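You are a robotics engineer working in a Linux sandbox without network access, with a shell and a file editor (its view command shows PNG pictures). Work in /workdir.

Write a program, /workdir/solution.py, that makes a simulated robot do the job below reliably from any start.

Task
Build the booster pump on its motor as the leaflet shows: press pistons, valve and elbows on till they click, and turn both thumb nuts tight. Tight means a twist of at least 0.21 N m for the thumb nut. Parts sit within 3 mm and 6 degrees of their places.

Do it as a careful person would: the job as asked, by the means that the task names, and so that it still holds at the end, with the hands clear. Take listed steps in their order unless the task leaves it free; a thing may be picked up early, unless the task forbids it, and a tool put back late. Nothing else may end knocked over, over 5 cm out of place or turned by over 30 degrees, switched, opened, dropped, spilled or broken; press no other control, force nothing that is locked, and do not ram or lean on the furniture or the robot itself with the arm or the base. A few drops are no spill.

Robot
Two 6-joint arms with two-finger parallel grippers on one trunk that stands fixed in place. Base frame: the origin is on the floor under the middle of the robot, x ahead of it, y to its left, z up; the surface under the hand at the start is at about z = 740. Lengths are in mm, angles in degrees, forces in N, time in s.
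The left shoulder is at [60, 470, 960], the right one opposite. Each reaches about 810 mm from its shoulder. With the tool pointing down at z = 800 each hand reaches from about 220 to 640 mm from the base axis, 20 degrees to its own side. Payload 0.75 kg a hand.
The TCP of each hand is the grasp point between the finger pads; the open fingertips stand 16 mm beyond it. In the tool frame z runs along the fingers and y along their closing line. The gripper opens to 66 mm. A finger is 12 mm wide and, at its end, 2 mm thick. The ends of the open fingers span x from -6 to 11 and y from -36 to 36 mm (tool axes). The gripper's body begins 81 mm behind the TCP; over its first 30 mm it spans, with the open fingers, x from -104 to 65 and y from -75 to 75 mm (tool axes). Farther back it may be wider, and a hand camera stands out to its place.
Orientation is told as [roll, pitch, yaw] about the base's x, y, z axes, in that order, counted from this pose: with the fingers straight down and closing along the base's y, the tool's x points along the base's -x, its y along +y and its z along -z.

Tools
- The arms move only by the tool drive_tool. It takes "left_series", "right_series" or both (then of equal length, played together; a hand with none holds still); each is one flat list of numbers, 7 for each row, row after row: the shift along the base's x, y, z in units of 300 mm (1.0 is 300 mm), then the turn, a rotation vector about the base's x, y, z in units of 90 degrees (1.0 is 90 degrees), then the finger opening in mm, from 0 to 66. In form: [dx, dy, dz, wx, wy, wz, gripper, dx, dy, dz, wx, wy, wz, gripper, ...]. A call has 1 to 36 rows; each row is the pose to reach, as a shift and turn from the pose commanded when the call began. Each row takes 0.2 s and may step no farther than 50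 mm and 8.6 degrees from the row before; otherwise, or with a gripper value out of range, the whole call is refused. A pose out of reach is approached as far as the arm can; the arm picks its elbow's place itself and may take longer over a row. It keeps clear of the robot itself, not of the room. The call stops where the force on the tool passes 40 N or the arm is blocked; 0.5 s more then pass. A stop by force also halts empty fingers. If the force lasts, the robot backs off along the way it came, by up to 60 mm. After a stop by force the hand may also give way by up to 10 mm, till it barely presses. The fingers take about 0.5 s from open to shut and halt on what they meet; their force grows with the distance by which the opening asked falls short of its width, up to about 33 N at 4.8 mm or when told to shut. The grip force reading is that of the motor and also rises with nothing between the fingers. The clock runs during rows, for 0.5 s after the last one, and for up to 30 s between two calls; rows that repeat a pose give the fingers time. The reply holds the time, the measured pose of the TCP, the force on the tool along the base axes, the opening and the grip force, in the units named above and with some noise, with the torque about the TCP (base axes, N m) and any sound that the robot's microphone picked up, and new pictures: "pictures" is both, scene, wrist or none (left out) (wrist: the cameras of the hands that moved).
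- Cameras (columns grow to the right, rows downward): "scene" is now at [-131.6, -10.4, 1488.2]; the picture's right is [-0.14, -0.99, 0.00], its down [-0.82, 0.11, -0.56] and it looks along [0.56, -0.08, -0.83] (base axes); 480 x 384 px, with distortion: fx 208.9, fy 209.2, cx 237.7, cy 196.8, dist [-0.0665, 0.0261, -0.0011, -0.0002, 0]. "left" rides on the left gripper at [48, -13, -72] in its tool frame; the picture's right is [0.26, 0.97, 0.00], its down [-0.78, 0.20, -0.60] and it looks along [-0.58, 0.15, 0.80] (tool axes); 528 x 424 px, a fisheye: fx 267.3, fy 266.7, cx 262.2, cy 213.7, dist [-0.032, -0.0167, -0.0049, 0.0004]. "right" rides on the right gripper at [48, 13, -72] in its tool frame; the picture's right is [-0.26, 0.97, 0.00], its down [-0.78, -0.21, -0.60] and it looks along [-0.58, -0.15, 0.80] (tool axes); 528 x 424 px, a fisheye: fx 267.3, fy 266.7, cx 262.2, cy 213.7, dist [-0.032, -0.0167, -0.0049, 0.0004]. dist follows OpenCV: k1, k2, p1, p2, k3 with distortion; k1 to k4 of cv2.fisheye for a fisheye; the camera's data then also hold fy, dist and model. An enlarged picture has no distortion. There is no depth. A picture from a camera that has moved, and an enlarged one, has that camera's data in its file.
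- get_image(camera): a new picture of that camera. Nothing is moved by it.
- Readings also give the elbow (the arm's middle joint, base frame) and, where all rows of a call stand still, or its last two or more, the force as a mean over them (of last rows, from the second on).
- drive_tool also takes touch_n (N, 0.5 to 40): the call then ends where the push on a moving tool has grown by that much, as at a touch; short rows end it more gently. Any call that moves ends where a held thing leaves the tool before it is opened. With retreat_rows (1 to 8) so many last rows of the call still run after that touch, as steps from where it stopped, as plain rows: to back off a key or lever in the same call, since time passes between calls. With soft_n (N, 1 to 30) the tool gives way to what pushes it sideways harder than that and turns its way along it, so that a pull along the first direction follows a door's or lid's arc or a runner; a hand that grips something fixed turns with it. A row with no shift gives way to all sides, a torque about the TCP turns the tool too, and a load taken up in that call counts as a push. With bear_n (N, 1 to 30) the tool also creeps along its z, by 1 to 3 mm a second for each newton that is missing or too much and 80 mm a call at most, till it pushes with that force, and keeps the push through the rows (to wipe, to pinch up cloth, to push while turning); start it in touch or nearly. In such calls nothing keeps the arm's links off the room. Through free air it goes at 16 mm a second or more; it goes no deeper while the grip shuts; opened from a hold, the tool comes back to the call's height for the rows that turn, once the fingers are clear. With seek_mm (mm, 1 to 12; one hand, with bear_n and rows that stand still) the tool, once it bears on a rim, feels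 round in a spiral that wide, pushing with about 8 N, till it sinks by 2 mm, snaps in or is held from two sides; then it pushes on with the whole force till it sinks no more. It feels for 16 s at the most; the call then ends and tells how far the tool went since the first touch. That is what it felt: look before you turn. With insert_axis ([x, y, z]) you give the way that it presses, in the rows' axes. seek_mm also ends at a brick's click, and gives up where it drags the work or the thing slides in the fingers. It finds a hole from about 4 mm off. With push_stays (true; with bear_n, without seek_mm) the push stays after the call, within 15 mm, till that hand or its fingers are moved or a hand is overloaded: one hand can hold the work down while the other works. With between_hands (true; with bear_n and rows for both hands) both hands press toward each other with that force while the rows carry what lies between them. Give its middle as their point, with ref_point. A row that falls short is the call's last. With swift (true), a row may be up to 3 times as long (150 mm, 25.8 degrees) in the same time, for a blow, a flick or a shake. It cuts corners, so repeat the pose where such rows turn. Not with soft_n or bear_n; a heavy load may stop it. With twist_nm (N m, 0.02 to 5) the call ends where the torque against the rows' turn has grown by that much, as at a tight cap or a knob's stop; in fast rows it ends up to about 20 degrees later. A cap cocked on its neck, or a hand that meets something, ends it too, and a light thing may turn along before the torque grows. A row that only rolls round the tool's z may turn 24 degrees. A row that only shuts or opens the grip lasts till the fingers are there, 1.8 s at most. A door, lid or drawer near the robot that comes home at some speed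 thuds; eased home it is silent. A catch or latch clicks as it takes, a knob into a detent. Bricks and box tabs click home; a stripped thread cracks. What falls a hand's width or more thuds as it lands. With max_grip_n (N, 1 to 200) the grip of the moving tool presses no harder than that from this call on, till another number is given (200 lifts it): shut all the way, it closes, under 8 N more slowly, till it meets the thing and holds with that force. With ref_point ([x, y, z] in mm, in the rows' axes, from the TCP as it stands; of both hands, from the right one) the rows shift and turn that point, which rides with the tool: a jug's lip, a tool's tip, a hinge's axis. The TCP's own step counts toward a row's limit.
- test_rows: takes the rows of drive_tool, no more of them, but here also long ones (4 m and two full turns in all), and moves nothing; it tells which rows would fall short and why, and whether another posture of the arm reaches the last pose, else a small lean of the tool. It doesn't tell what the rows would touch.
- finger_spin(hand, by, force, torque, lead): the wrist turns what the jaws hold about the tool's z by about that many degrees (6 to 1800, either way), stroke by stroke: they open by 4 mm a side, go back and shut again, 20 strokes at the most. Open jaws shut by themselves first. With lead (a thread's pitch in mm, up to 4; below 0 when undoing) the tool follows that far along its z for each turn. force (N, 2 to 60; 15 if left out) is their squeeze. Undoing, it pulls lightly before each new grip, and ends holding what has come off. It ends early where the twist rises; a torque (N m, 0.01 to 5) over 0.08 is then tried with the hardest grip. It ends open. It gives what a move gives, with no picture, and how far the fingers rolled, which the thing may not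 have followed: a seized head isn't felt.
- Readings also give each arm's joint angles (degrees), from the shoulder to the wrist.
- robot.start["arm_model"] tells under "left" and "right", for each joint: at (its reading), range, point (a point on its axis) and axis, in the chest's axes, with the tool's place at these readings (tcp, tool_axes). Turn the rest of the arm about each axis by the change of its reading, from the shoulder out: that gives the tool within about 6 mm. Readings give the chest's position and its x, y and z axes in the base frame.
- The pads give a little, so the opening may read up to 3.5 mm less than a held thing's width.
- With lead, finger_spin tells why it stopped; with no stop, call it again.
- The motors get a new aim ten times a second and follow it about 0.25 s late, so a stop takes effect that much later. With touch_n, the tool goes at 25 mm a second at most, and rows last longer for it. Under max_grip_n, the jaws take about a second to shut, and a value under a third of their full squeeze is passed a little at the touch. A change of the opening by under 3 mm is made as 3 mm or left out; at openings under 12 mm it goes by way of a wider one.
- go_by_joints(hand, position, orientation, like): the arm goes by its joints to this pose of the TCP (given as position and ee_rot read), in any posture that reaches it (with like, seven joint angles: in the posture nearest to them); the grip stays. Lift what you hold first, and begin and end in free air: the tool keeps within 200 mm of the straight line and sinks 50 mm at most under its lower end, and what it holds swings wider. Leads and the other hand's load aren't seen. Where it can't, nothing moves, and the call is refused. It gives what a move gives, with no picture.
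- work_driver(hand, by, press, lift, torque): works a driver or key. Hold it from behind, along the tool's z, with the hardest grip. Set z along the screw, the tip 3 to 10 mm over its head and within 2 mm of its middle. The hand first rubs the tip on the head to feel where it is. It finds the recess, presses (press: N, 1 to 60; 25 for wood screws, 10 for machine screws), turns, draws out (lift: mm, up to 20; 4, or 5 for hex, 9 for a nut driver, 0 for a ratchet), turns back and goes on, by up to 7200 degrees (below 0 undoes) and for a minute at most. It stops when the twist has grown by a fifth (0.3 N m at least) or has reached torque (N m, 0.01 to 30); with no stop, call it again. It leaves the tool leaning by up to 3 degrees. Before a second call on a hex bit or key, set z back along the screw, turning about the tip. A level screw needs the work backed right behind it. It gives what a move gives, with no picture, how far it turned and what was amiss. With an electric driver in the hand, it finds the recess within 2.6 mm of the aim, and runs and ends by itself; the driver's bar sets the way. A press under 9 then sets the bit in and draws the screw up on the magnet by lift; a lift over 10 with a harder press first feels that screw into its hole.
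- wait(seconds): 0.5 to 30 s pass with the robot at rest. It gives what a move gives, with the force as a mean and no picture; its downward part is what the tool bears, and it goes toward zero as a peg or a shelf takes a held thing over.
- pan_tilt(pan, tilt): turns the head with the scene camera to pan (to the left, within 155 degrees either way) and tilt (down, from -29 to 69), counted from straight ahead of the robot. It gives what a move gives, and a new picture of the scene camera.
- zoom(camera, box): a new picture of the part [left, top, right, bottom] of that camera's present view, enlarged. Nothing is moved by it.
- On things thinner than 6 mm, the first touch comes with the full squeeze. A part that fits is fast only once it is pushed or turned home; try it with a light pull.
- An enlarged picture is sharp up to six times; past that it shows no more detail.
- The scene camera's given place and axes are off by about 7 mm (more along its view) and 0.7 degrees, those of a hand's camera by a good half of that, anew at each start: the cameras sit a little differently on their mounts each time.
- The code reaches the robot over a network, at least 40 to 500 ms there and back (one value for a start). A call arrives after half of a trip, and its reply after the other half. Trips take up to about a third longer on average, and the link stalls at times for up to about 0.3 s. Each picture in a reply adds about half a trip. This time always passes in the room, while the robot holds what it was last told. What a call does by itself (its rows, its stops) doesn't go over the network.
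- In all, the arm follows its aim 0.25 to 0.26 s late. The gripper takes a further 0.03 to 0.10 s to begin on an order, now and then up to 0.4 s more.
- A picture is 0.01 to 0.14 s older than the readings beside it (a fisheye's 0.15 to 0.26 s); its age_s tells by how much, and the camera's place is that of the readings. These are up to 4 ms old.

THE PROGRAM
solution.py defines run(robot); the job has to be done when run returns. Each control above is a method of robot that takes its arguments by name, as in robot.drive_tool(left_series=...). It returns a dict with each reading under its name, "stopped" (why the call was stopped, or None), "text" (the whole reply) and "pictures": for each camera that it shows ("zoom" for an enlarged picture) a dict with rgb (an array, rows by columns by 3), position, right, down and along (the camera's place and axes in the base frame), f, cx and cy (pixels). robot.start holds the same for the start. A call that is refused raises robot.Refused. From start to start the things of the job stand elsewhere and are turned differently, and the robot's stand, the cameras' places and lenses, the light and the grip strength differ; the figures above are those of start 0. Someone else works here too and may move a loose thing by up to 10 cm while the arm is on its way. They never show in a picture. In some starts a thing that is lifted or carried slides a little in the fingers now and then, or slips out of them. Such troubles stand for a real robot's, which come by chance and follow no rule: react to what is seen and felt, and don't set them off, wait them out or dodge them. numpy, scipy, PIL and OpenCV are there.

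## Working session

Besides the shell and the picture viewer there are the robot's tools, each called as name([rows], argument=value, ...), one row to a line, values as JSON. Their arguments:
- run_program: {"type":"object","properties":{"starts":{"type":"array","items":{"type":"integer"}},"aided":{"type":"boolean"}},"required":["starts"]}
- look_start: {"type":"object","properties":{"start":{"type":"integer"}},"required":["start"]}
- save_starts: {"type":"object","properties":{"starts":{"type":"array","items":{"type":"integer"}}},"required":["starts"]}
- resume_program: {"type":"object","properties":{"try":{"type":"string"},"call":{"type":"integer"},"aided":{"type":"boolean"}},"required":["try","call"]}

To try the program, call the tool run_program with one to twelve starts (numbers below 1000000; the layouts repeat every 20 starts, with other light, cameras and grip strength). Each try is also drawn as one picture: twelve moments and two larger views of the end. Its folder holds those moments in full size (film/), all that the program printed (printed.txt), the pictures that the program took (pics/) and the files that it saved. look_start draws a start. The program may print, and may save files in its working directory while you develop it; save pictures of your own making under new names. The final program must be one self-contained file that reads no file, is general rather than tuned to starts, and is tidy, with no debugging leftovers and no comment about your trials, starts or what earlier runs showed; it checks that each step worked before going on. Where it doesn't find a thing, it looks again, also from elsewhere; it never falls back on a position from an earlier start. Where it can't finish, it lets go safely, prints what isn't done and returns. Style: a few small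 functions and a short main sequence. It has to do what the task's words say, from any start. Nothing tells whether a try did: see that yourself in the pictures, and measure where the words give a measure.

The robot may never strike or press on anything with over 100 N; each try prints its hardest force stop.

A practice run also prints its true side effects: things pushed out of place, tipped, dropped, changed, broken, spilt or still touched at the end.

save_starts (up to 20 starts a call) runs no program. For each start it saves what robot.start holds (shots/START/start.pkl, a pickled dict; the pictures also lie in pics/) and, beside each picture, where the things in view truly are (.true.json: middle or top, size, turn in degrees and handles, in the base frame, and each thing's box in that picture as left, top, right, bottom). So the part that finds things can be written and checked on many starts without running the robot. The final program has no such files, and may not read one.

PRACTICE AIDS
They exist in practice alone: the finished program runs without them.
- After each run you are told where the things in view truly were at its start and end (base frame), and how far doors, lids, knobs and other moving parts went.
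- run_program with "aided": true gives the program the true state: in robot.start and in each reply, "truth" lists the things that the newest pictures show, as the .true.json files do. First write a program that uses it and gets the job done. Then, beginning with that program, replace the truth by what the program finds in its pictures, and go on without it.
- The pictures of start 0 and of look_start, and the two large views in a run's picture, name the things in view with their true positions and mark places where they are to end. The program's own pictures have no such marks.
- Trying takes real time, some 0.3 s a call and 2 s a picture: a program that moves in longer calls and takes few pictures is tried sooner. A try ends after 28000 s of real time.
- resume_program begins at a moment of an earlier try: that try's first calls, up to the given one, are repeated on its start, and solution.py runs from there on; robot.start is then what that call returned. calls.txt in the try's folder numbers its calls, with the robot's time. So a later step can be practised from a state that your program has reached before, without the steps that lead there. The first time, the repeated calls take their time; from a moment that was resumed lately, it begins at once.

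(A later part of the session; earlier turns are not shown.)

```bash
cd /workdir; cat src/g_rig.py src/b_parts.py src/d_belief.py
```

```text
# ---------------------------------------------------------------- seeing

KIT = [MOTOR, BEARING, WOBBLE, HOUSING, DIAPHRAGM, *[PISTON] * 4, VALVE_PLATE, VALVE, GASKET, HEAD, *[NUT, ELBOW] * 2]
BENCH = (470, -50), (250, 510)


class Rig:
    """The robot, with all that it believes of itself and the parts."""

    def __init__(self, robot):
        self.robot, self.belief = robot, Belief()
        self.left, self.right = self.arms = Arm(self, "left"), Arm(self, "right")
        self.neck = Frame(self.belief, None, camera_pose(robot.start["pictures"]["scene"]), spread(0, 0))
        self.scene = Camera(self, "scene", self.neck, np.eye(4), spread((6, 6, 12), .6))
        self.parts, self.lost = [], [Part(self.belief, kind) for kind in KIT]
        self.motor = self.lost[0]
        self.overview, self.clutter, self.label, self.clicked = None, None, 0, False
        self.doubted, self.missed = [], []

    def call(self, tool, **arguments):
        try:
            reply = getattr(self.robot, tool)(**arguments)
        except self.robot.Refused as refusal:
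            raise Trouble(f"{tool} was refused: {refusal}")
        if "left_position" in reply:
            for arm in self.arms:
                arm.take(reply)
        self.clicked |= any(sound in str(reply.get("heard")) for sound in ("snap", "click"))
        return reply

    def other(self, arm):
        return self.left if arm is self.right else self.right

    def lose(self, part, how):
        """Gives up what is known of a part's place, and ends the attempt."""
        if part in self.parts:
            part.ride_on(None)
            self.parts.remove(part)
            self.lost.append(part)
            self.doubted.append(part.T[:3, 3])
        raise Trouble(f"the {part.kind.name} {how}")

    def regain(self, part):
        self.lost.remove(part)
        self.parts.append(part)

    def mounted(self):
        return [part for part in self.parts if isinstance(part.parent, Part)]

    def hiders(self, camera, thing, besides=()):
        """What may stand between a camera and a thing."""
        view, place = inv(camera.T), thing.T[:3, 3]
        return [(view @ other.T, other.solids, .8 if isinstance(other, Fingers) else -.25)
                for other in self.parts + [arm.fingers for arm in self.arms]
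                if other not in (thing, *besides) and norm(other.T[:3, 3] - place) < (400 if isinstance(other, Fingers) else 130)]

    def locate(self, picture, camera, thing, enough=.5):
        """Fits a thing to a picture and takes that in, if it fits well enough."""
        (T, H), riders = thing.seen_from(camera), self.mounted() if thing is self.motor else []
        solids = thing.solids + [Screen(solid, inv(thing.T) @ part.T) for part in riders for solid in part.solids]
        fit = picture.fit(solids, T, H @ self.belief.cov @ H.T + np.diag(spread(.1, .05) ** 2), self.hiders(camera, thing, riders))
        if fit.merit >= enough:
            self.belief.learn(H, fit.information, fit.pull)
        return fit.merit >= enough

    def around(self, camera, part):
        """Points round where a camera expects a part, the wider the more that is in doubt."""
        H = part.seen_from(camera)[1][:3]
        half = part.kind.radius + 2 + 2 * np.sqrt(np.trace(H @ self.belief.cov @ H.T))
        return moved(part.T, np.vstack([np.c_[compass(45) * half, np.full(8, z)] for z in (part.kind.bottom, part.kind.height)]))

    def look(self, camera, part, *doubts):
        """Looks at a part, allowing for one more doubt each time, till it fits."""
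        for doubt in doubts:
            part.loosen(doubt)
            if self.locate(camera.picture(self.around(camera, part)), camera, part):
                return True
        return False


def spot_parts(rig, picture, camera, kinds, place, extent, strayed=False):
    """Searches a picture for parts of some kinds; yields each new one's kind and its pose in the camera's frame."""
    view, doubt, found = inv(camera.T), spread(6, 8) if strayed else spread(4, (1, 1, 5)), []
    for kind in kinds:
        level = TABLE_Z + (TRAY_DEPTH if strayed else kind.stands)
        for attitude in kind.attitudes if strayed else [np.eye(4)]:
            found += [(score * .8 ** sum(norm(moved(camera.T, fit.T[:3, 3]) - spot) < 15 for spot in rig.doubted), kind, fit.T)
                      for score, fit in search(picture, camera.T, kind, attitude, level, place, extent, doubt)]
    taken = []
    for score, kind, T in sorted(found, key=lambda each: -each[0]):
        known = [moved(view @ part.T, part.kind.middle) for part in rig.parts if part.kind.is_plate == kind.is_plate]
        middle, known = moved(T, kind.middle), known + [point for other, point in taken if other is kind]
        if score > .3 and all(norm(np.cross(middle, point)) > min(kind.radius, 12) * norm(point) for point in known):
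            taken.append((kind, middle))
            yield kind, T


def adopt(rig, picture, camera, part, T):
    """Takes in that a part lies where a picture shows it."""
    part.put(camera, T, spread(1.5, 2))
    part.loosen(spread(0, 0), .02 * (part.T - camera.T)[:3, 3])
    rig.locate(picture, camera, part)
    part.ride_on(None)


def views(rig):
    """Pictures of the bench from one place after another, each with its camera and the area to search."""
    for turned in (False, True):
        for arm in rig.arms:
            park(rig, arm)
        if turned:
            rig.neck.local = camera_pose(rig.call("pan_tilt", pan=-4, tilt=50)["pictures"]["scene"])
        yield rig.scene.panorama(corners_of((*BENCH[0], TABLE_Z + 25), (*BENCH[1], 25))), rig.scene, *BENCH
    for (arm, side), y in itertools.product(((rig.right, -1), (rig.left, 1)), (290, 50)):
        place = np.add(rig.motor.T[:2, 3] if rig.motor in rig.parts else BENCH[0], (-20, side * y))
        view_from(rig, arm, (*place, TABLE_Z), 0, (5, 15, 25, 35), (380, 450, 520))
        yield arm.camera.panorama(corners_of((*place, TABLE_Z), (150, 150, 0))), arm.camera, place, (150, 150)


def find(rig):
    """Searches for the parts as they are laid out, the motor first, till all are found or no view is left."""
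    for picture, camera, place, extent in views(rig):
        for kinds in ({MOTOR}, set(KIT) - {MOTOR}):
            for kind, T in spot_parts(rig, picture, camera, kinds & {part.kind for part in rig.lost}, place, extent):
                part = next((part for part in rig.lost if part.kind is kind), None)
                if part:
                    rig.regain(part)
                    adopt(rig, picture, camera, part, T)
                    upright = at(*part.T[:2, 3], TABLE_Z + kind.stands, yaw_of(part.T))
                    part.expect(None, upright, spread((999, 999, .5), (.15, .15, 999)))
        if camera is rig.scene:
            rig.overview = picture
            rig.label += label_side(picture, camera, rig.motor) if rig.motor in rig.parts else 0
        if not rig.lost:
            return
    if rig.motor in rig.lost:
        raise Trouble("the motor is not to be seen")


def examine(rig, part, spot):
    """Has a close look from two sides at a place where a lost part may lie; tells whether it does."""
    arm, kind = min(rig.arms, key=lambda arm: norm(spot - arm.linkage.shoulder)), part.kind
    stance = (10, 20, 30, 40), np.array([190, 240, 300]) + kind.radius
    view_from(rig, arm, spot, -30, *stance)
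    picture = arm.camera.picture(corners_of(spot, np.add(max(kind.radius, kind.height), (12, 12, 0))), 0)
    for _, T in spot_parts(rig, picture, arm.camera, {kind}, spot[:2], (10, 10), strayed=True):
        adopt(rig, picture, arm.camera, part, T)
        view_from(rig, arm, spot, 30, *stance)
        return rig.look(arm.camera, part, spread(1, 2))
    return False


def recover(rig, part):
    """Searches for a part that is not where it was, however it may lie now."""
    part.strayed = True
    for picture, camera, place, extent in views(rig):
        found = spot_parts(rig, picture, camera, {part.kind}, place, extent, strayed=True)
        for spot in [moved(camera.T @ T, part.kind.middle) for _, T in found][:3]:
            if examine(rig, part, spot):
                return rig.regain(part)
            rig.doubted.append(spot)
    raise Trouble(f"the {part.kind.name} is not to be seen")


def clutter(picture, camera, motor):
    """The points of the table that do not look like the mat on which the motor stands."""
    view, points = inv(camera.T), grid(motor.T[:2, 3], 280, 5)
    around_base = moved(motor.T, np.c_[compass(10) * (105, 85), np.full(36, MOTOR.bottom)])
    colours = picture.colours(np.c_[points, np.full(len(points), TABLE_Z)], view)
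    ratios = np.log((np.maximum(colours, 0) + 8) / (np.median(picture.colours(around_base, view), 0) + 8))
    return points[(np.ptp(ratios, axis=1) > .16) | (abs(ratios.mean(1)) > .8)]


def label_side(picture, camera, motor):
    """Evidence that the label is on the motor's -y side (above 0) or opposite (below 0)."""
    T, votes = motor.seen_from(camera)[0], 0
    eye = inv(T)[:2, 3]
    for side, angle in itertools.product((-1, 1), np.radians(np.arange(-36, 37, 6))):
        outward = side * np.array([np.sin(angle), -np.cos(angle)])
        points = np.array([[*outward * 33.8, z] for z in (-38, -44, -60, -66, -78, -84)])
        if outward @ eye > .5 * norm(eye) and picture.in_view(points, T, motor.solids, ()).all():
            light = picture.colours(points, T).mean(1) + 10
            votes += side * np.clip(np.log(np.median(light[:4]) / light[4:].mean()) - .45, -.45, .45)
    return votes


def see_fingers(rig, arm):
    """Learns how a hand's camera sits on its mount from the fingertips; both of them have to fit."""
    for opening in (66, 50, 34):
        arm.grip(opening)
        picture = arm.camera.picture(moved(arm.fingers.T, corners_of((0, 0, -14), (12, opening / 2 + 9, 18))), 20)
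        if rig.locate(picture, arm.camera, arm.fingers, .66):
            return
    raise Trouble(f"the {arm.side} hand's camera does not show its fingers")


def calibrate(rig, arm):
    """Learns the errors of an arm and its camera from views of the motor."""
    camera, motor, seen = arm.camera, rig.motor, 0
    for turn, leans in ((0, (20, 30, 40, 50)), (-35, (5, 15, 25, 40, 55)), (35, (25, 35, 45, 55)), (0, (45, 55)),
                        (20, (10, 25, 40, 55))):
        view_from(rig, arm, motor.T[:3, 3], turn, leans, (270, 320, 380, 450))
        picture = camera.picture(rig.around(camera, motor), 0)
        if rig.locate(picture, camera, motor):
            seen += 1
            rig.label += label_side(picture, camera, motor)
        if seen == 4:
            break
    if seen < 3:
        rig.label = 0
        rig.lose(motor, f"is not where the {arm.side} hand's camera expects it")
# ---------------------------------------------------------------- the parts and the gripper

TABLE_Z, TRAY_DEPTH, STAND_HEIGHT = 740, 4, 12
FLANGE_Z = TABLE_Z + 111.4
STUDS, STUD_TIP = (-42, 42), 73.5
OVAL = rounded([(0, 0, 28)] + [(x, 0, 10) for x in STUDS])
FLUTED = compass(360 / 28) * np.tile([1, .945], 14)[:, None]
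PEGS = [(10.8 * x, 10.8 * y) for x in (-1, 1) for y in (-1, 1)]
SPIGOTS = (-17, 17)
WHITE, PALE, GREY, DARK, BLACK = (228, 232, 232), (165, 170, 172), (108, 110, 108), (64, 68, 72), (46, 48, 51)
ORANGE, YELLOW, BRASS, RED = (180, 97, 35), (175, 148, 34), (117, 92, 27), (145, 46, 42)
BLUE, NAVY = (62, 115, 200), (50, 85, 140)
ON_SIDE, ON_TOP = pitched(90), pitched(180)
SIDEWAYS = at(z=24.1) @ ON_SIDE


def plate(height, shown="tb"):
    return [Prism(OVAL, 0, height, shown)] + [ring(3.6, height, x) for x in STUDS]


Hold = collections.namedtuple("Hold", "cost frame width")


def across(width, headings=(0,), x=0, y=0):
    """Holds across something round at x, y. A hold's frame has its y along the fingers' closing line."""
    return [Hold(0, at(x, y, 0, heading), width) for heading in headings]


def waisted():
    """Holds across a plate's middle."""
    return [Hold((heading / 25) ** 2, at(yaw=heading), 56) for heading in range(-21, 22, 7)]


def by_the_wall():
    """Holds on the wall round the gasket's opening. It stays put best a little to either side of its thinnest place."""
    return [Hold(((abs(heading) - 14) / 9) ** 2, at(yaw=heading) @ at(0, wall), 6.2)
            for heading in range(-21, 22, 7) for wall in (-24.9, 24.9)]


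class Kind:
    """What is known of a sort of part. Its origin is the middle of its underside.

    period: the turn after which it is the same again (0: round)
    paint: pairs of a colour and the points that have it
    holds, grip_z: where it can be held, and how low
    stands: how far above the table it lies at first
    tipped: the turns in which it may come to lie after a fall
    clicks, soft: whether it snaps on, and whether it is of rubber
    """

    def __init__(self, name, solids, period, paint, holds=(), grip_z=0, stands=TRAY_DEPTH, tipped=(), clicks=False, soft=False):
        self.name, self.solids, self.period, self.paint, self.holds = name, solids, period, paint, holds
        self.grip_z, self.stands, self.clicks, self.soft = grip_z, stands, clicks, soft
        self.skin = np.vstack([s.skin for s in solids if s.planes is not None])
        self.radius = norm(self.skin[:, :2], axis=1).max()
        self.bottom, self.height = self.skin[:, 2].min(), self.skin[:, 2].max()
        self.middle, self.is_plate = np.array([0, 0, self.height / 2]), self.radius > max(STUDS)
        self.attitudes = [np.eye(4)] + [at(z=-moved(turn, self.skin)[:, 2].min()) @ turn for turn in tipped]

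    def headings(self, attitude, step):
        """The turns about the vertical that tell an attitude's poses apart."""
        return np.arange(0, (self.period or 1) if abs(attitude[2, 2]) > .9 else 360, step)


def spots(radius, z, x=0, y=0):
    return np.c_[compass(45) * radius + [x, y], np.full(8, z + .5)]


def lobes(z):
    return np.vstack([spots(4, z, 31), spots(4, z, -31)])


MOTOR = Kind("motor", [
    Prism(OVAL, -7.8, 0, "tb"), rod(35, -16.2, -8.5, "tb"), rod(33.4, -94.3, -16.2, "s", step=4),
    Prism(rounded([(78 * x, 58.7 * y, 1) for x in (-1, 1) for y in (-1, 1)]), -111, -101.4, "t", step=5),
    rod(3.9, 0, 10, "bs"), ring(2.9, 10.7),
    *(s for x in STUDS for s in (rod(2.75, 0, 57, "s", x, step=2), rod(3, 57, STUD_TIP - 1, "s", x),
                                 ring(2, STUD_TIP, x), ring(3.65, 0, x), rod(3.8, -101, -98, "t", x * 1.567)))],
    180, [(PALE, lobes(0)), (DARK, spots(50, -101))], stands=FLANGE_Z - TABLE_Z)
BEARING = Kind("cam bearing", [rod(12, 0, 11.3, "bs"), *(ring(r, 11.7) for r in (11.4, 10.16, 7.22, 4.27))],
               0, [(GREY, spots(5.7, 11.2)), (BLACK, spots(8.7, 11.2))], across(24), 3, tipped=[ON_SIDE])
WOBBLE = Kind("wobble plate", [rod(20.5, 0, 15.7), ring(12.1, 0),
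                               *(ring(r, 15.9, x * 1.025, y * 1.025) for x, y in PEGS for r in (2, 4.1))],
              90, [(ORANGE, spots(9, 12))], across(41, range(0, 90, 15)), 4, tipped=[ON_SIDE, ON_TOP])
HOUSING = Kind("drive housing", [*plate(19.6), ring(21.85, 19.6)], 180, [(WHITE, lobes(20))], waisted(), 6)
DIAPHRAGM = Kind("diaphragm", [*plate(3, "t"), *(rod(2.6, 3, 8.5, "tbs", x, y) for x, y in PEGS)],
                 180, [(DARK, np.vstack([lobes(3), spots(5, 3)]))], across(5.6, range(0, 360, 15), *PEGS[0]), 3.3,
                 stands=STAND_HEIGHT, soft=True)
PISTON = Kind("piston", [rod(7, 0, 9.2, "bs"), ring(6.4, 9.8), ring(2.7, 0)], 0, [(YELLOW, spots(3.5, 7))], across(14), 4,
              tipped=[ON_SIDE, ON_TOP], clicks=True)
VALVE_PLATE = Kind("valve plate", [*plate(15), rod(2.9, 15, 20, "bs"), *(ring(1.5, 15, x, y) for x, y in 17 * compass(30))],
                   180, [(WHITE, lobes(15)), (WHITE, spots(11, 15))], waisted(), 4)
VALVE = Kind("outlet valve", [rod(11, 0, 1.2, "t"), rod(6.45, 1.2, 10.7, "ts"), ring(5.55, 11.5), ring(3, 0)],
             0, [(RED, spots(3.5, 8))], across(12.9), 3.5, tipped=[pitched(115)], clicks=True, soft=True)
GASKET = Kind("head gasket", [*plate(2, "t"), ring(21.8, 2)], 180, [(BLUE, lobes(2))], by_the_wall(), -5.5,
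              stands=STAND_HEIGHT, soft=True)
HEAD = Kind("pump head", [*plate(17.8), *(s for y in SPIGOTS for s in (
    rod(10.6, 17.8, 23.3, "t", 0, y), rod(4.75, 23.3, 35.5, "bs", 0, y), ring(2.6, 37, 0, y)))],
    180, [(BLACK, lobes(18)), (GREY, np.vstack([spots(7.5, 23, 0, y) for y in SPIGOTS]))], waisted(), 5)
NUT = Kind("thumb nut", [Prism(14.5 * FLUTED, 4.45, 13.4, "bs", step=1.1), rod(8.5, 0, 4.45, ""), ring(3.15, 0),
                         Prism(13.93 * FLUTED, 14, 14, "t", step=1.1), ring(3.15, 14)],
           360 / 14, [(BRASS, spots(9, 11))], across(28.4), 4, tipped=[ON_SIDE, ON_TOP])
ELBOW = Kind("elbow", [rod(8.3, .4, 3.5, "b"), rod(9.97, 3.5, 32.1), ring(7.85, 34.2), rod(9.5, 8, 24.6, "ts", place=SIDEWAYS),
                       rod(7.4, 24.6, 28.1, "t", place=SIDEWAYS), ring(4.8, 28.1, place=SIDEWAYS)],
             360, [(PALE, np.vstack([spots(4, 30), spots(3, 30, 17)])), (NAVY, moved(SIDEWAYS, spots(7.8, 26.3)[4:6]))],
             across(20, (0, 180)) + [hold._replace(cost=2) for hold in across(38.1, (-90, 90), 9)], 20,
             tipped=[ON_SIDE @ at(yaw=-90), ON_SIDE @ at(yaw=90), ON_TOP], clicks=True)

TIP = at(3.3, 0, 16.3)
FINGER = [(-4.9, 0, 0), (4.85, 0, 0), (4.8, 1.8, 0), (-4.9, 1.75, 0),
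          (-18.85, 3.8, -36), (11.85, 3.8, -36), (11.85, 17.9, -36), (-18.85, 17.8, -36)]
FINGER_BASE = [(x, y, z) for x in (-33, 22) for y, z in ((6, -72), (29, -72), (7, -96), (28, -96))]
PALM = [box((-35, 28), (-76, 76), (-130, -85)), box((-120, -35), (-24, 24), (-160, -98)),
        box((28, 62), (-26, 26), (-110, -84)), box((-42, 30), (-32, 32), (-230, -130))]


def ajar(width):
    """The opening at which the fingers are just clear of something."""
    return max(width + 3.5, 13)


@functools.lru_cache(256)
def gripper(opening):
    """The gripper's solids; its origin is the middle between the fingertips."""
    lines = [(0, 1), (1, 2), (2, 3), (0, 4), (1, 5), (2, 6), (3, 7)]
    solids = []
    for side in (-1, 1):
        tip, base = ((np.array(c) + [0, opening / 2, 0]) * [1, side, 1] for c in (FINGER, FINGER_BASE))
        solids += [Hull(tip, lines), Hull(np.vstack([tip[4:], base]))]
    return solids + PALM


# ---------------------------------------------------------------- where things are

def spread(shift, turn):
    """Standard deviations of a pose; each is one number or three."""
    return np.r_[np.broadcast_to(shift, 3), np.broadcast_to(turn, 3)].astype(float)


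class Belief:
    """A Kalman filter of the errors of all frames, six numbers for each."""

    def __init__(self):
        self.frames, self.cov = [], np.zeros((0, 0))

    def add(self, frame):
        self.frames.append(frame)
        self.cov = np.pad(self.cov, (0, 6))
        return slice(len(self.cov) - 6, len(self.cov))

    def learn(self, H, information, pull):
        """Takes in a measurement of H times the errors; pull is its information times its value."""
        cross = self.cov @ H.T
        gain = cross @ inv(np.eye(6) + information @ H @ cross)
        step = gain @ pull
        self.cov -= gain @ information @ cross.T
        self.cov = (self.cov + self.cov.T) / 2 + np.diag((.04 * step) ** 2)
        for frame in self.frames:
            frame.correct(step[frame.slot])


class Frame:
    """A pose in a parent frame, or in the room."""

    def __init__(self, belief, parent, local, doubt):
        self.belief, self.slot = belief, belief.add(self)
        self.put(parent, local, doubt)

    def put(self, parent, local, doubt):
        self.parent, self.local = parent, local
        self.belief.cov[self.slot] = self.belief.cov[:, self.slot] = 0
        self.loosen(doubt)

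    @property
    def T(self):
        return self.parent.T @ self.local if self.parent else self.local

    def jacobian(self):
        J = carried(self.local) @ self.parent.jacobian() if self.parent else np.zeros((6, len(self.belief.cov)))
        J[:, self.slot] += np.eye(6)
        return J

    def correct(self, step):
        self.local = self.local @ twist(step)

    def seen_from(self, other):
        """This frame's pose in another one, and how that depends on the errors."""
        if other is None:
            return self.T, self.jacobian()
        T = inv(other.T) @ self.T
        return T, self.jacobian() - carried(T) @ other.jacobian()

    def loosen(self, doubt):
        self.belief.cov[self.slot, self.slot] += np.diag(doubt ** 2)

    def ride_on(self, parent):
        self.local, H = self.seen_from(parent)
        self.parent, cov = parent, self.belief.cov
        cov[self.slot] = H @ cov
        cov[:, self.slot] = cov @ H.T

    def expect(self, other, T, doubt):
        """Takes in that this frame lies at about T in another one."""
        present, H = self.seen_from(other)
        information = np.diag(doubt ** -2)
        self.belief.learn(H, information, information @ untwist(inv(present) @ T))


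class Joints(Frame):
    """The true pose of a tool. Its errors are the offsets of the joints' readings."""

    def __init__(self, belief, linkage):
        super().__init__(belief, None, None, spread(1, (3, 2.5, 2.5)))
        self.linkage, self.read, self.offsets = linkage, np.zeros(6), np.zeros(6)

    @property
    def T(self):
        return self.linkage.forward(self.read + self.offsets)

    def jacobian(self):
        J = np.zeros((6, len(self.belief.cov)))
        J[:, self.slot] = self.linkage.jacobian(self.read + self.offsets)
        return J

    def correct(self, step):
        self.offsets = self.offsets + step


class Flex(Frame):
    """What the offsets do not explain. It changes as the arm moves."""
    DOUBT = spread(.6, .15)

    def __init__(self, belief, parent):
        super().__init__(belief, parent, np.eye(4), self.DOUBT)

    def fade(self, travel):
        kept = np.exp(-travel / 80)
        self.local = twist(kept * untwist(self.local))
        self.belief.cov[self.slot] *= kept
        self.belief.cov[:, self.slot] *= kept
        self.loosen(self.DOUBT * np.sqrt(1 - kept ** 2))


class Part(Frame):
    def __init__(self, belief, kind):
        super().__init__(belief, None, np.eye(4), spread(0, 0))
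        self.kind, self.solids, self.strayed = kind, kind.solids, False

    def loosen(self, doubt, along=(0, 0, 0)):
        """Adds doubt along the room's axes, and along a vector."""
        axes = np.kron(np.eye(2), self.T[:3, :3].T) @ np.c_[np.diag(doubt), [*along, 0, 0, 0]]
        self.belief.cov[self.slot, self.slot] += axes @ axes.T


class Fingers(Frame):
    def __init__(self, belief, parent):
        super().__init__(belief, parent, TIP, spread(.7, .2))
        self.opening = 66

    @property
    def solids(self):
        return gripper(round(self.opening, 1))
```

```bash
cd /workdir; cat src/h_plan.py src/e_vision.py
```

```text
# ---------------------------------------------------------------- planning

LEANS, RIGHTING_LEANS = np.arange(0, 47, 5.), np.arange(-60, 151, 5.)
HANDOVER_COST = 6
DECK_EDGE = np.linspace((197, -600, 820), (197, 600, 820), 150)


def joints_at(arm, T):
    return arm.linkage.inverse(T @ inv(TIP)) - arm.joints.offsets


def strain(arm, T):
    """How awkward a pose of the fingertips is for fine work; infinite where the arm is all but stretched."""
    joints = joints_at(arm, T)
    _, _, elbow, roll, bend, spin = joints
    if not within_limits(joints) or elbow < 33:
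        return np.inf
    return (roll / 70) ** 2 + (spin / 130) ** 2 + (max(52 - elbow, 0) / 10) ** 2 + (max(30 - bend, 0) / 10) ** 2


def floor(rig, place):
    """The least height at which to travel over a place."""
    tops = [part.T[2, 3] + part.kind.height for part in rig.mounted()]
    return np.interp(norm(place[:2] - rig.motor.T[:2, 3]), (135, 230), (max([FLANGE_Z + STUD_TIP, *tops]) + 20, TABLE_Z + 62))


def clearance(T, opening, points):
    """How near the gripper comes to some points or its body to the table, with its fingertips at T."""
    solids, near = gripper(opening), moved(inv(T), points)
    body = min(moved(T, solid.skin)[:, 2].min() for solid in PALM) - TABLE_Z - TRAY_DEPTH - 8
    near = near[norm(near - [0, 0, -70], axis=1) < 165]
    return min([body] + [solid.distance(near).min() for solid in solids if len(near)])


def obstacles(rig, part):
    return np.vstack([DECK_EDGE] + [moved(other.T, other.kind.skin) for other in rig.parts if other is not part])


def raised(T, rise):
    """A pose of the fingertips drawn back upward, square to their closing line."""
    return at(*rise * ([0, 0, 1] - T[2, 1] * T[:3, 1])) @ T


def cost(arm, T, rise, opening, points):
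    """How badly the fingertips come down to T, with care over the last rise mm."""
    if abs(T[2, 1]) > .55 or T[2, 2] > -.2:
        return np.inf
    poses = T, raised(T, rise)
    total = max(strain(arm, each) for each in poses)
    if total == np.inf or joints_at(arm, at(z=max(floor(arm.rig, T[:3, 3]) - T[2, 3], rise) + 10) @ T)[2] < 22:
        return np.inf
    room = min(clearance(each, opening, points) for each in poses)
    misses = sum(norm((T - miss)[:3, 3]) < 8 and abs(T[:3, 1] @ miss[:3, 1]) > .9 for miss in arm.rig.missed)
    return np.inf if room < .3 else total + 6 / room + (6 * T[2, 1]) ** 2 + 5 * misses


def grip_pose(lean, depth):
    """The fingertips' pose in a hold's frame, with their lowest corner at depth and their pads across its axis."""
    if lean > 65:
        return at(z=depth) @ leaning(0, lean) @ at(z=3)
    rim = np.vstack([np.linspace(FINGER[i], FINGER[j], 100) for i, j in ((4, 0), (0, 1), (1, 5))])
    rim = moved(leaning(0, lean), rim)
    ahead = rim[rim[:, 2] <= rim[:, 2].min() + 3.5, 0]
    return at(-(ahead.min() + ahead.max()) / 2, 0, depth - rim[:, 2].min()) @ leaning(0, lean)


def best_turn(arm, kind, T, grip, rise, opening, points):
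    """The cost and the pose of the easiest of a part's like poses."""
    return least((cost(arm, T @ at(yaw=yaw) @ grip, rise, opening, points), T @ at(yaw=yaw))
                 for yaw in np.arange(0, 359, kind.period or 15))


def lies_flat(part):
    """Whether a part is too thin to be held unless the fingertips touch what it lies on."""
    return part.kind.grip_z < 0 and part.strayed


def free_places(rig, part, attitudes, count):
    """Some poses on the bare mat in which a part has room, well within reach of both arms."""
    taken, kind = KDTree(np.vstack([rig.clutter, obstacles(rig, part)[:, :2]])), part.kind
    spots, places = grid(rig.motor.T[:2, 3], 225, 15), []
    far = np.max([norm(spots - arm.linkage.shoulder[:2], axis=1) for arm in rig.arms], 0)
    for turn in (at(yaw=yaw) @ attitude for attitude in attitudes for yaw in kind.headings(attitude, 30)):
        room = taken.query(spots[:, None] + moved(turn, kind.skin[::1 + len(kind.skin) // 60])[:, :2])[0].min(1)
        merit = np.where((room > 9) & (spots[:, 0] > DECK_EDGE[0, 0] + 120), 4 * np.minimum(room, 25) - far, -np.inf)
        for _ in range(count):
            if merit.max() > -np.inf:
                places.append(at(*spots[merit.argmax()], TABLE_Z) @ turn)
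                merit[norm(spots - spots[merit.argmax()], axis=1) < 50] = -np.inf
    return places


Grip = collections.namedtuple("Grip", "cost arm T width")


def plan_route(rig, part, goal, entry):
    """The grip to pick a part with and, where one grip will not do, a place to put it down on the way."""
    kind, points, upright = part.kind, obstacles(rig, part), is_upright(part.T)
    depth, easy_lean = (0, 15) if lies_flat(part) else (kind.grip_z, 30)
    grips = [Grip(hold.cost + (min(lean, 60) / easy_lean) ** 2, arm, hold.frame @ grip_pose(lean, depth), hold.width)
             for lean in (LEANS if upright else RIGHTING_LEANS) for hold in kind.holds for arm in rig.arms]

    def costs(T, rise, wider):
        return np.array([best_turn(grip.arm, kind, T, grip.T, rise, ajar(grip.width) + wider, points)[0] for grip in grips])

    own, picking = np.array([grip.cost for grip in grips]), costs(part.T, 40, 5)
    onward = direct = own + costs(goal, entry + 10, 0)
    attitudes = [attitude for attitude in kind.attitudes if tilt_of(attitude) < (1 if upright else 150)]
    places = free_places(rig, part, attitudes, 2) if min(picking + direct) > HANDOVER_COST + 8 else []
    resting = np.array([costs(place, 30, 3) for place in places] + [np.full(len(grips), np.inf)])
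    for _ in range(4):
        by_way = own + resting + HANDOVER_COST + (resting + onward).min(1, keepdims=True)
        onward = np.minimum(direct, by_way.min(0))
    best = np.argmin(picking + onward)
    if picking[best] + onward[best] == np.inf:
        raise Trouble(f"there is no way to grip the {kind.name}")
    grip = grips[best]
    turned = best_turn(grip.arm, kind, part.T, grip.T, 40, ajar(grip.width) + 5, points)[1]
    return grip._replace(T=inv(part.T) @ turned @ grip.T), None if onward[best] == direct[best] else places[by_way[:, best].argmin()]


def travel(rig, arm, frame, T, opening=66):
    """Brings a frame that rides on the hand to T, over the parts and round or over the motor; opening is for an empty hand."""
    for _ in range(2):
        short = floor(rig, frame.T[:3, 3]) - frame.T[2, 3]
        if short > 7:
            arm.go(frame, at(z=short) @ frame.T)
    if not arm.held:
        arm.opening = opening
    over = at(z=max(floor(rig, T[:3, 3]) - T[2, 3], 0)) @ T
    arm.move(arm.swing_to(frame, over, functools.partial(floor, rig)))
    if over[2, 3] > T[2, 3]:
        arm.go(frame, T)


def viewpoint(arm, target, turn, leans, distances):
    """A pose of the fingertips from which the hand's camera looks past them at a point."""
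    mount = arm.camera.seen_from(arm.fingers)[0]
    poses = [at(*target) @ leaning(arm.linkage.heading(target) + turn, lean) @ at(*-moved(mount, [0, -.28 * far, .96 * far]))
             for far, lean in itertools.product(distances, leans)]
    return least((max(strain(arm, T), 5) + max(floor(arm.rig, T[:3, 3]) - 15 - T[2, 3], 0), T) for T in poses)[1]


def stand_at(rig, arm, T):
    if norm((T - arm.fingers.T)[:3, 3]) > 35:
        travel(rig, arm, arm.fingers, T)


def park(rig, arm):
    stand_at(rig, arm, at(380, arm.linkage.shoulder[1], 990) @ leaning(0, 10))


def view_from(rig, arm, *sight):
    """Brings one hand to a viewpoint, with the other out of its way."""
    park(rig, rig.other(arm))
    travel(rig, arm, arm.fingers, viewpoint(arm, *sight))


def watch(rig, arm, turn=0):
    """Puts a hand where its camera sees the top of the pump from the side."""
    stand_at(rig, arm, viewpoint(arm, moved(rig.motor.T, [0, 0, 45]), turn, (38, 45, 52), (320, 360, 400, 450)))
# ---------------------------------------------------------------- pictures

def camera_pose(data):
    axes = np.array([data["right"], data["down"], data["along"]]).T
    return pose(Rotation.from_matrix(axes).as_matrix(), data["position"])


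class Picture:
    """A picture without distortion, and how well shapes fit it. Poses are in the camera's frame."""
    WAYS = compass(22.5)[:8]

    def __init__(self, rgb, f, cx, cy):
        self.f, self.middle = f, np.array([cx, cy])
        self.image = cv2.GaussianBlur(rgb.astype(np.float32), (0, 0), .7)
        self.size = np.array(rgb.shape[1::-1])
        self.maps = {}

    def pixels(self, points):
        return points[..., :2] / points[..., 2:] * self.f + self.middle

    def sample(self, uv):
        uv = uv.astype(np.float32)
        return cv2.remap(self.image, uv[..., 0], uv[..., 1], cv2.INTER_CUBIC, borderMode=cv2.BORDER_REPLICATE)

    def in_view(self, points, T, solids, others, border=4):
        """Which points of a shape at T are in the picture and hidden neither by it nor by others."""
        ahead, eye = moved(T, points), inv(T)[:3, 3]
        uv = self.pixels(ahead)
        seen = (ahead[:, 2] > 15) & ((uv > border) & (uv < self.size - 1 - border)).all(1)
        for solid in solids:
            seen[seen] = ~solid.hides(points[seen], eye, -.25)
        for place, shape, margin in others:
            back = inv(place)
            for solid in shape:
                seen[seen] = ~solid.hides(moved(back, ahead[seen]), back[:3, 3], margin)
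        return seen

    def outline(self, solids, T, others=(), border=4):
        """The points and directions of the edges in view."""
        points, tangents = (np.vstack(each) for each in zip(*(s.edges(inv(T)[:3, 3]) for s in solids)))
        seen = self.in_view(points, T, solids, others, border)
        return points[seen], tangents[seen]

    def project(self, points, tangents, T):
        uv = self.pixels(moved(T, points))
        along = self.pixels(moved(T, points + .05 * tangents)) - uv
        return uv, along[:, ::-1] * [1, -1] / (norm(along, axis=1)[:, None] + 1e-12)

    def nearest_edges(self, uv, normals, reach):
        """How far along each normal an edge lies, and how strong it is."""
        steps = np.arange(-reach - 1.5, reach + 1.6, .5)
        line, aside = uv[:, None] + steps[:, None] * normals[:, None], (normals[:, ::-1] * [1.2, -1.2])[:, None]
        left, middle, right = (self.sample(line + k * aside) for k in (-1, 0, 1))
        profile = (left + middle + right) / 3
        slope = norm(profile[:, 2:] - profile[:, :-2], axis=2)
        before, peak, after, steps = slope[:, :-2], slope[:, 1:-1], slope[:, 2:], steps[2:-2]
        is_edge = (peak >= before) & (peak > after) & (peak > 2.5) & (peak > .7 * norm(left - right, axis=2)[:, 2:-2])
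        merit = is_edge * np.sqrt(peak) * np.exp(-1.5 * (steps / reach) ** 2)
        best = np.arange(len(uv)), merit.argmax(1)
        bulge = np.minimum(before - 2 * peak + after, -1e-6)[best]
        return steps[best[1]] + np.clip(.25 * (before - after)[best] / bulge, -.5, .5), (peak * is_edge)[best]

    def edge_maps(self, shrink):
        """For each of eight ways: how much the shrunk picture has an edge across it."""
        if shrink not in self.maps:
            image = cv2.GaussianBlur(self.image, (0, 0), .5 * shrink)[::shrink, ::shrink]
            gx, gy = cv2.Sobel(image, -1, 1, 0) / 8, cv2.Sobel(image, -1, 0, 1) / 8
            slopes = np.array([norm(gx * c + gy * s, axis=2) for c, s in self.WAYS], np.float32)
            nearby = cv2.GaussianBlur(slopes.max(0), (0, 0), 2)
            clear = np.clip((slopes - np.roll(slopes, 4, 0)) / (nearby + 3), 0, 1)
            self.maps[shrink] = [np.pad(cv2.GaussianBlur(m, (0, 0), .8), 100, constant_values=.1) for m in clear]
        return self.maps[shrink]

    def colour_map(self, colour, shrink):
        if (colour, shrink) not in self.maps:
            self.maps[colour, shrink] = np.pad(likeness(self.image[::shrink, ::shrink], colour), 100)
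        return self.maps[colour, shrink]

    def shifted(self, maps, uv, reach, shrink):
        """The mean of the maps, each at its pixel, for all shifts up to reach; gives the shifts too."""
        r = int(min(np.ceil(reach / shrink), 48))
        corners = np.clip((uv / shrink).round().astype(int), -50, self.size // shrink + 50) + 100 - r
        total = np.zeros((2 * r + 1, 2 * r + 1), np.float32)
        for values, (x, y) in zip(maps, corners.tolist()):
            total += values[y:y + 2 * r + 1, x:x + 2 * r + 1]
        return np.dstack(np.mgrid[-r:r + 1, -r:r + 1][::-1]) * shrink, total / len(uv)

    def shifted_edges(self, points, tangents, T, reach, shrink):
        uv, normals = self.project(points, tangents, T)
        maps = self.edge_maps(shrink)
        return self.shifted([maps[way] for way in np.abs(normals @ self.WAYS.T).argmax(1)], uv, reach, shrink)

    def shifted_paint(self, paint, T, reach, shrink):
        return np.mean([self.shifted(itertools.repeat(self.colour_map(colour, shrink)), self.pixels(moved(T, points)),
                                     reach, shrink)[1] for colour, points in paint], 0)

    def slopes(self, points, T):
        """How the pixels of some points move with the pose."""
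        return np.stack([self.pixels(moved(T @ twist(step), points)) - self.pixels(moved(T, points))
                         for step in np.eye(6) * 1e-3], -1) * 1e3

    def guesses(self, solids, T, cov, others):
        """The likeliest poses near T, from random ones each shifted over the picture."""
        points, tangents = self.outline(solids, T, others, border=-20)
        if len(points) < 12:
            return []
        points, tangents = (a[::1 + len(points) // 150] for a in (points, tangents))
        slopes = self.slopes(points, T)
        H = slopes.mean(0)
        scatter = H @ cov @ H.T + np.eye(2)
        gain = cov @ H.T @ inv(scatter)
        rest = cov - gain @ H @ cov
        reach, warp = 3.5 * np.sqrt(np.trace(scatter)), np.sqrt(np.einsum("nij,jk,nik->", slopes, rest, slopes) / len(points))
        shrink = int(np.clip(max(reach / 48, warp / 4, self.f / T[2, 3] / 4) + .7, 1, 6))
        random, found = np.random.default_rng(0), []
        for i in range(int(np.clip(6 * (warp / shrink) ** 2, 1, 120))):
            step = random.multivariate_normal(np.zeros(6), rest, check_valid="ignore") * (i > 0)
            shifts, scores = self.shifted_edges(points, tangents, T @ twist(step), reach, shrink)
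            scores -= .006 * ((shifts @ inv(scatter)) * shifts).sum(2)
            for _ in range(2):
                best = np.unravel_index(scores.argmax(), scores.shape)
                found.append((scores[best], T @ twist(step + gain @ shifts[best])))
                scores[norm(shifts - shifts[best], axis=2) < 3.5 * shrink] = -1
        found.sort(key=lambda each: -each[0])
        return [(guess, 3 * shrink) for score, guess in found[:6] if score > .7 * found[0][0]]

    def refine(self, solids, start, reach, T, cov, others=()):
        """Fits a shape's edges from a start; T and cov are what is known beforehand."""
        prior, pose_now = inv(cov + 1e-6 * np.eye(6)), start
        close = max(1, .2 * self.f / T[2, 3])
        for turn, reach in enumerate(np.geomspace(max(reach, 2.5 * close), 2 * close, 6)):
            if turn % 3 == 0:
                points, tangents = self.outline(solids, pose_now, others)
            if len(points) < 12:
                return Fit(T, 0, 0, None, None)
            uv, normals = self.project(points, tangents, pose_now)
            offsets, strength = self.nearest_edges(uv, normals, reach)
            J, step = np.einsum("ni,nij->nj", normals, self.slopes(points, pose_now)), np.zeros(6)
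            away = untwist(inv(T) @ pose_now)
            for _ in range(4):
                miss = offsets - J @ step
                weight = np.minimum(strength / 12, 1) / (1 + (miss / (.3 * reach)) ** 2) ** 2 / close ** 2
                step = solve(J.T * weight @ J + prior, J.T @ (weight * offsets) - prior @ away)
            pose_now = pose_now @ twist(step)
        share, information = np.mean((strength > 0) & (abs(miss) < close)), J.T * weight @ J
        surprise = (away + step) @ prior @ (away + step)
        pull = information @ away + J.T @ (weight * offsets)
        return Fit(pose_now, share, share - .004 * surprise, *self.temper(information, pull, points, pose_now))

    def temper(self, information, pull, points, T):
        """Allows for the shapes being slightly off, which tells most along the line of sight."""
        middle = points.mean(0)
        size = 2 * np.sqrt(points.var(0).sum())
        sight = inv(T)[:3, 3] - middle
        errors = np.c_[np.diag(spread(.08, 8 / size + .03)), np.r_[sight * .25 / size, 0, 0, 0]]
        errors = carried(at(*-middle)) @ errors
        softer = inv(np.eye(6) + information @ errors @ errors.T)
        return softer @ information, softer @ pull

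    def fit(self, solids, T, cov, others=()):
        fits = [self.refine(solids, guess, reach, T, cov, others) for guess, reach in self.guesses(solids, T, cov, others)]
        return max(fits, key=lambda fit: fit.merit, default=Fit(T, 0, 0, None, None))

    def colours(self, points, T):
        return self.sample(self.pixels(moved(T, points))[None])[0]

    def painted(self, paint, T, others=()):
        """How well the colours of a part at T are there, from 0 to 1."""
        shown = [(colour, points[self.in_view(points, T, (), others)]) for colour, points in paint]
        return np.mean([np.median(likeness(self.colours(points, T), colour)) for colour, points in shown if len(points)] or 0)


def likeness(rgb, colour):
    red, green, blue = np.moveaxis(np.log((np.maximum(rgb, 0) + 8) / np.add(colour, 8)), -1, 0)
    return 1 / (1 + ((red - green) / .25) ** 2 + ((green - blue) / .35) ** 2 + (green / .6) ** 2)


Fit = collections.namedtuple("Fit", "T share merit information pull")


def stitched(tiles):
    """One picture from several enlargements by a camera that stood still."""
    f = min(tile["f"] for tile in tiles)
    lows = np.array([-np.array([t["cx"], t["cy"]]) * f / t["f"] for t in tiles])
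    highs = lows + [np.array(t["rgb"].shape[1::-1]) * f / t["f"] for t in tiles]
    middle, size = -lows.min(0), np.ptp(np.vstack([lows, highs]), axis=0).astype(int).tolist()
    total = 0
    for tile, low in zip(tiles, lows):
        fade = np.outer(*(np.bartlett(n) for n in tile["rgb"].shape[:2]))[..., None] ** 2
        warp = np.c_[np.eye(2) * f / tile["f"], low + middle]
        total = total + cv2.warpAffine(np.dstack([tile["rgb"] * fade, fade]), warp, size)
    return Picture(total[..., :3] / (total[..., 3:] + 1e-12), f, *middle)


def search(picture, camera, kind, attitude, level, place, extent, doubt):
    """Where a kind of part may lie in an attitude, in a rectangle at a level: scores and fits."""
    view, z = inv(camera), level + attitude[2, 3]
    scale = picture.f / moved(view, [*place, z])[2]
    shrink = int(np.clip(scale * np.interp(kind.radius, (7, 50), (.9, 1.6)) + .5, 1, 6))
    cells = [middle + half * ((np.arange(n) + .5) * 2 / n - 1)
             for middle, half, n in zip(place, extent, np.ceil(np.divide(extent, 35 * shrink / scale)))]
    step, found, kept = np.interp(kind.radius, (20, 50), (15, 7.5)), [], []
    for x, y, yaw in itertools.product(*cells, kind.headings(attitude, step)):
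        T = view @ at(x, y, level, yaw) @ attitude
        points, tangents = picture.outline(kind.solids, T, border=-80)
        if len(points) < 12:
            continue
        shifts, scores = picture.shifted_edges(*(a[::1 + len(points) // 100] for a in (points, tangents)), T, 999, shrink)
        scores *= picture.shifted_paint(kind.paint, T, 999, shrink)
        peaks = np.flatnonzero(scores == cv2.dilate(scores, np.ones((9, 9))))
        for i in peaks[np.argsort(-scores.flat[peaks])[:5]]:
            ray = camera[:3, :3] @ [*(picture.pixels(T[:3, 3]) + shifts.reshape(-1, 2)[i] - picture.middle), picture.f]
            found.append((scores.flat[i], camera[:2, 3] + ray[:2] * (z - camera[2, 3]) / ray[2], yaw))
    period = kind.headings(attitude, 1)[-1] + 1
    for score, spot, yaw in sorted(found, key=lambda each: -each[0])[:400]:
        if len(kept) < 14 and all(norm(spot - other) > 10 or abs(wrap(yaw - turn, period)) > 25 for other, turn in kept):
            kept.append((spot, yaw))
    fits = [picture.fit(kind.solids, view @ at(*spot, level, yaw) @ attitude, np.diag(doubt ** 2)) for spot, yaw in kept]
    return [(fit.share * picture.painted(kind.paint, fit.T), fit) for fit in fits]
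```

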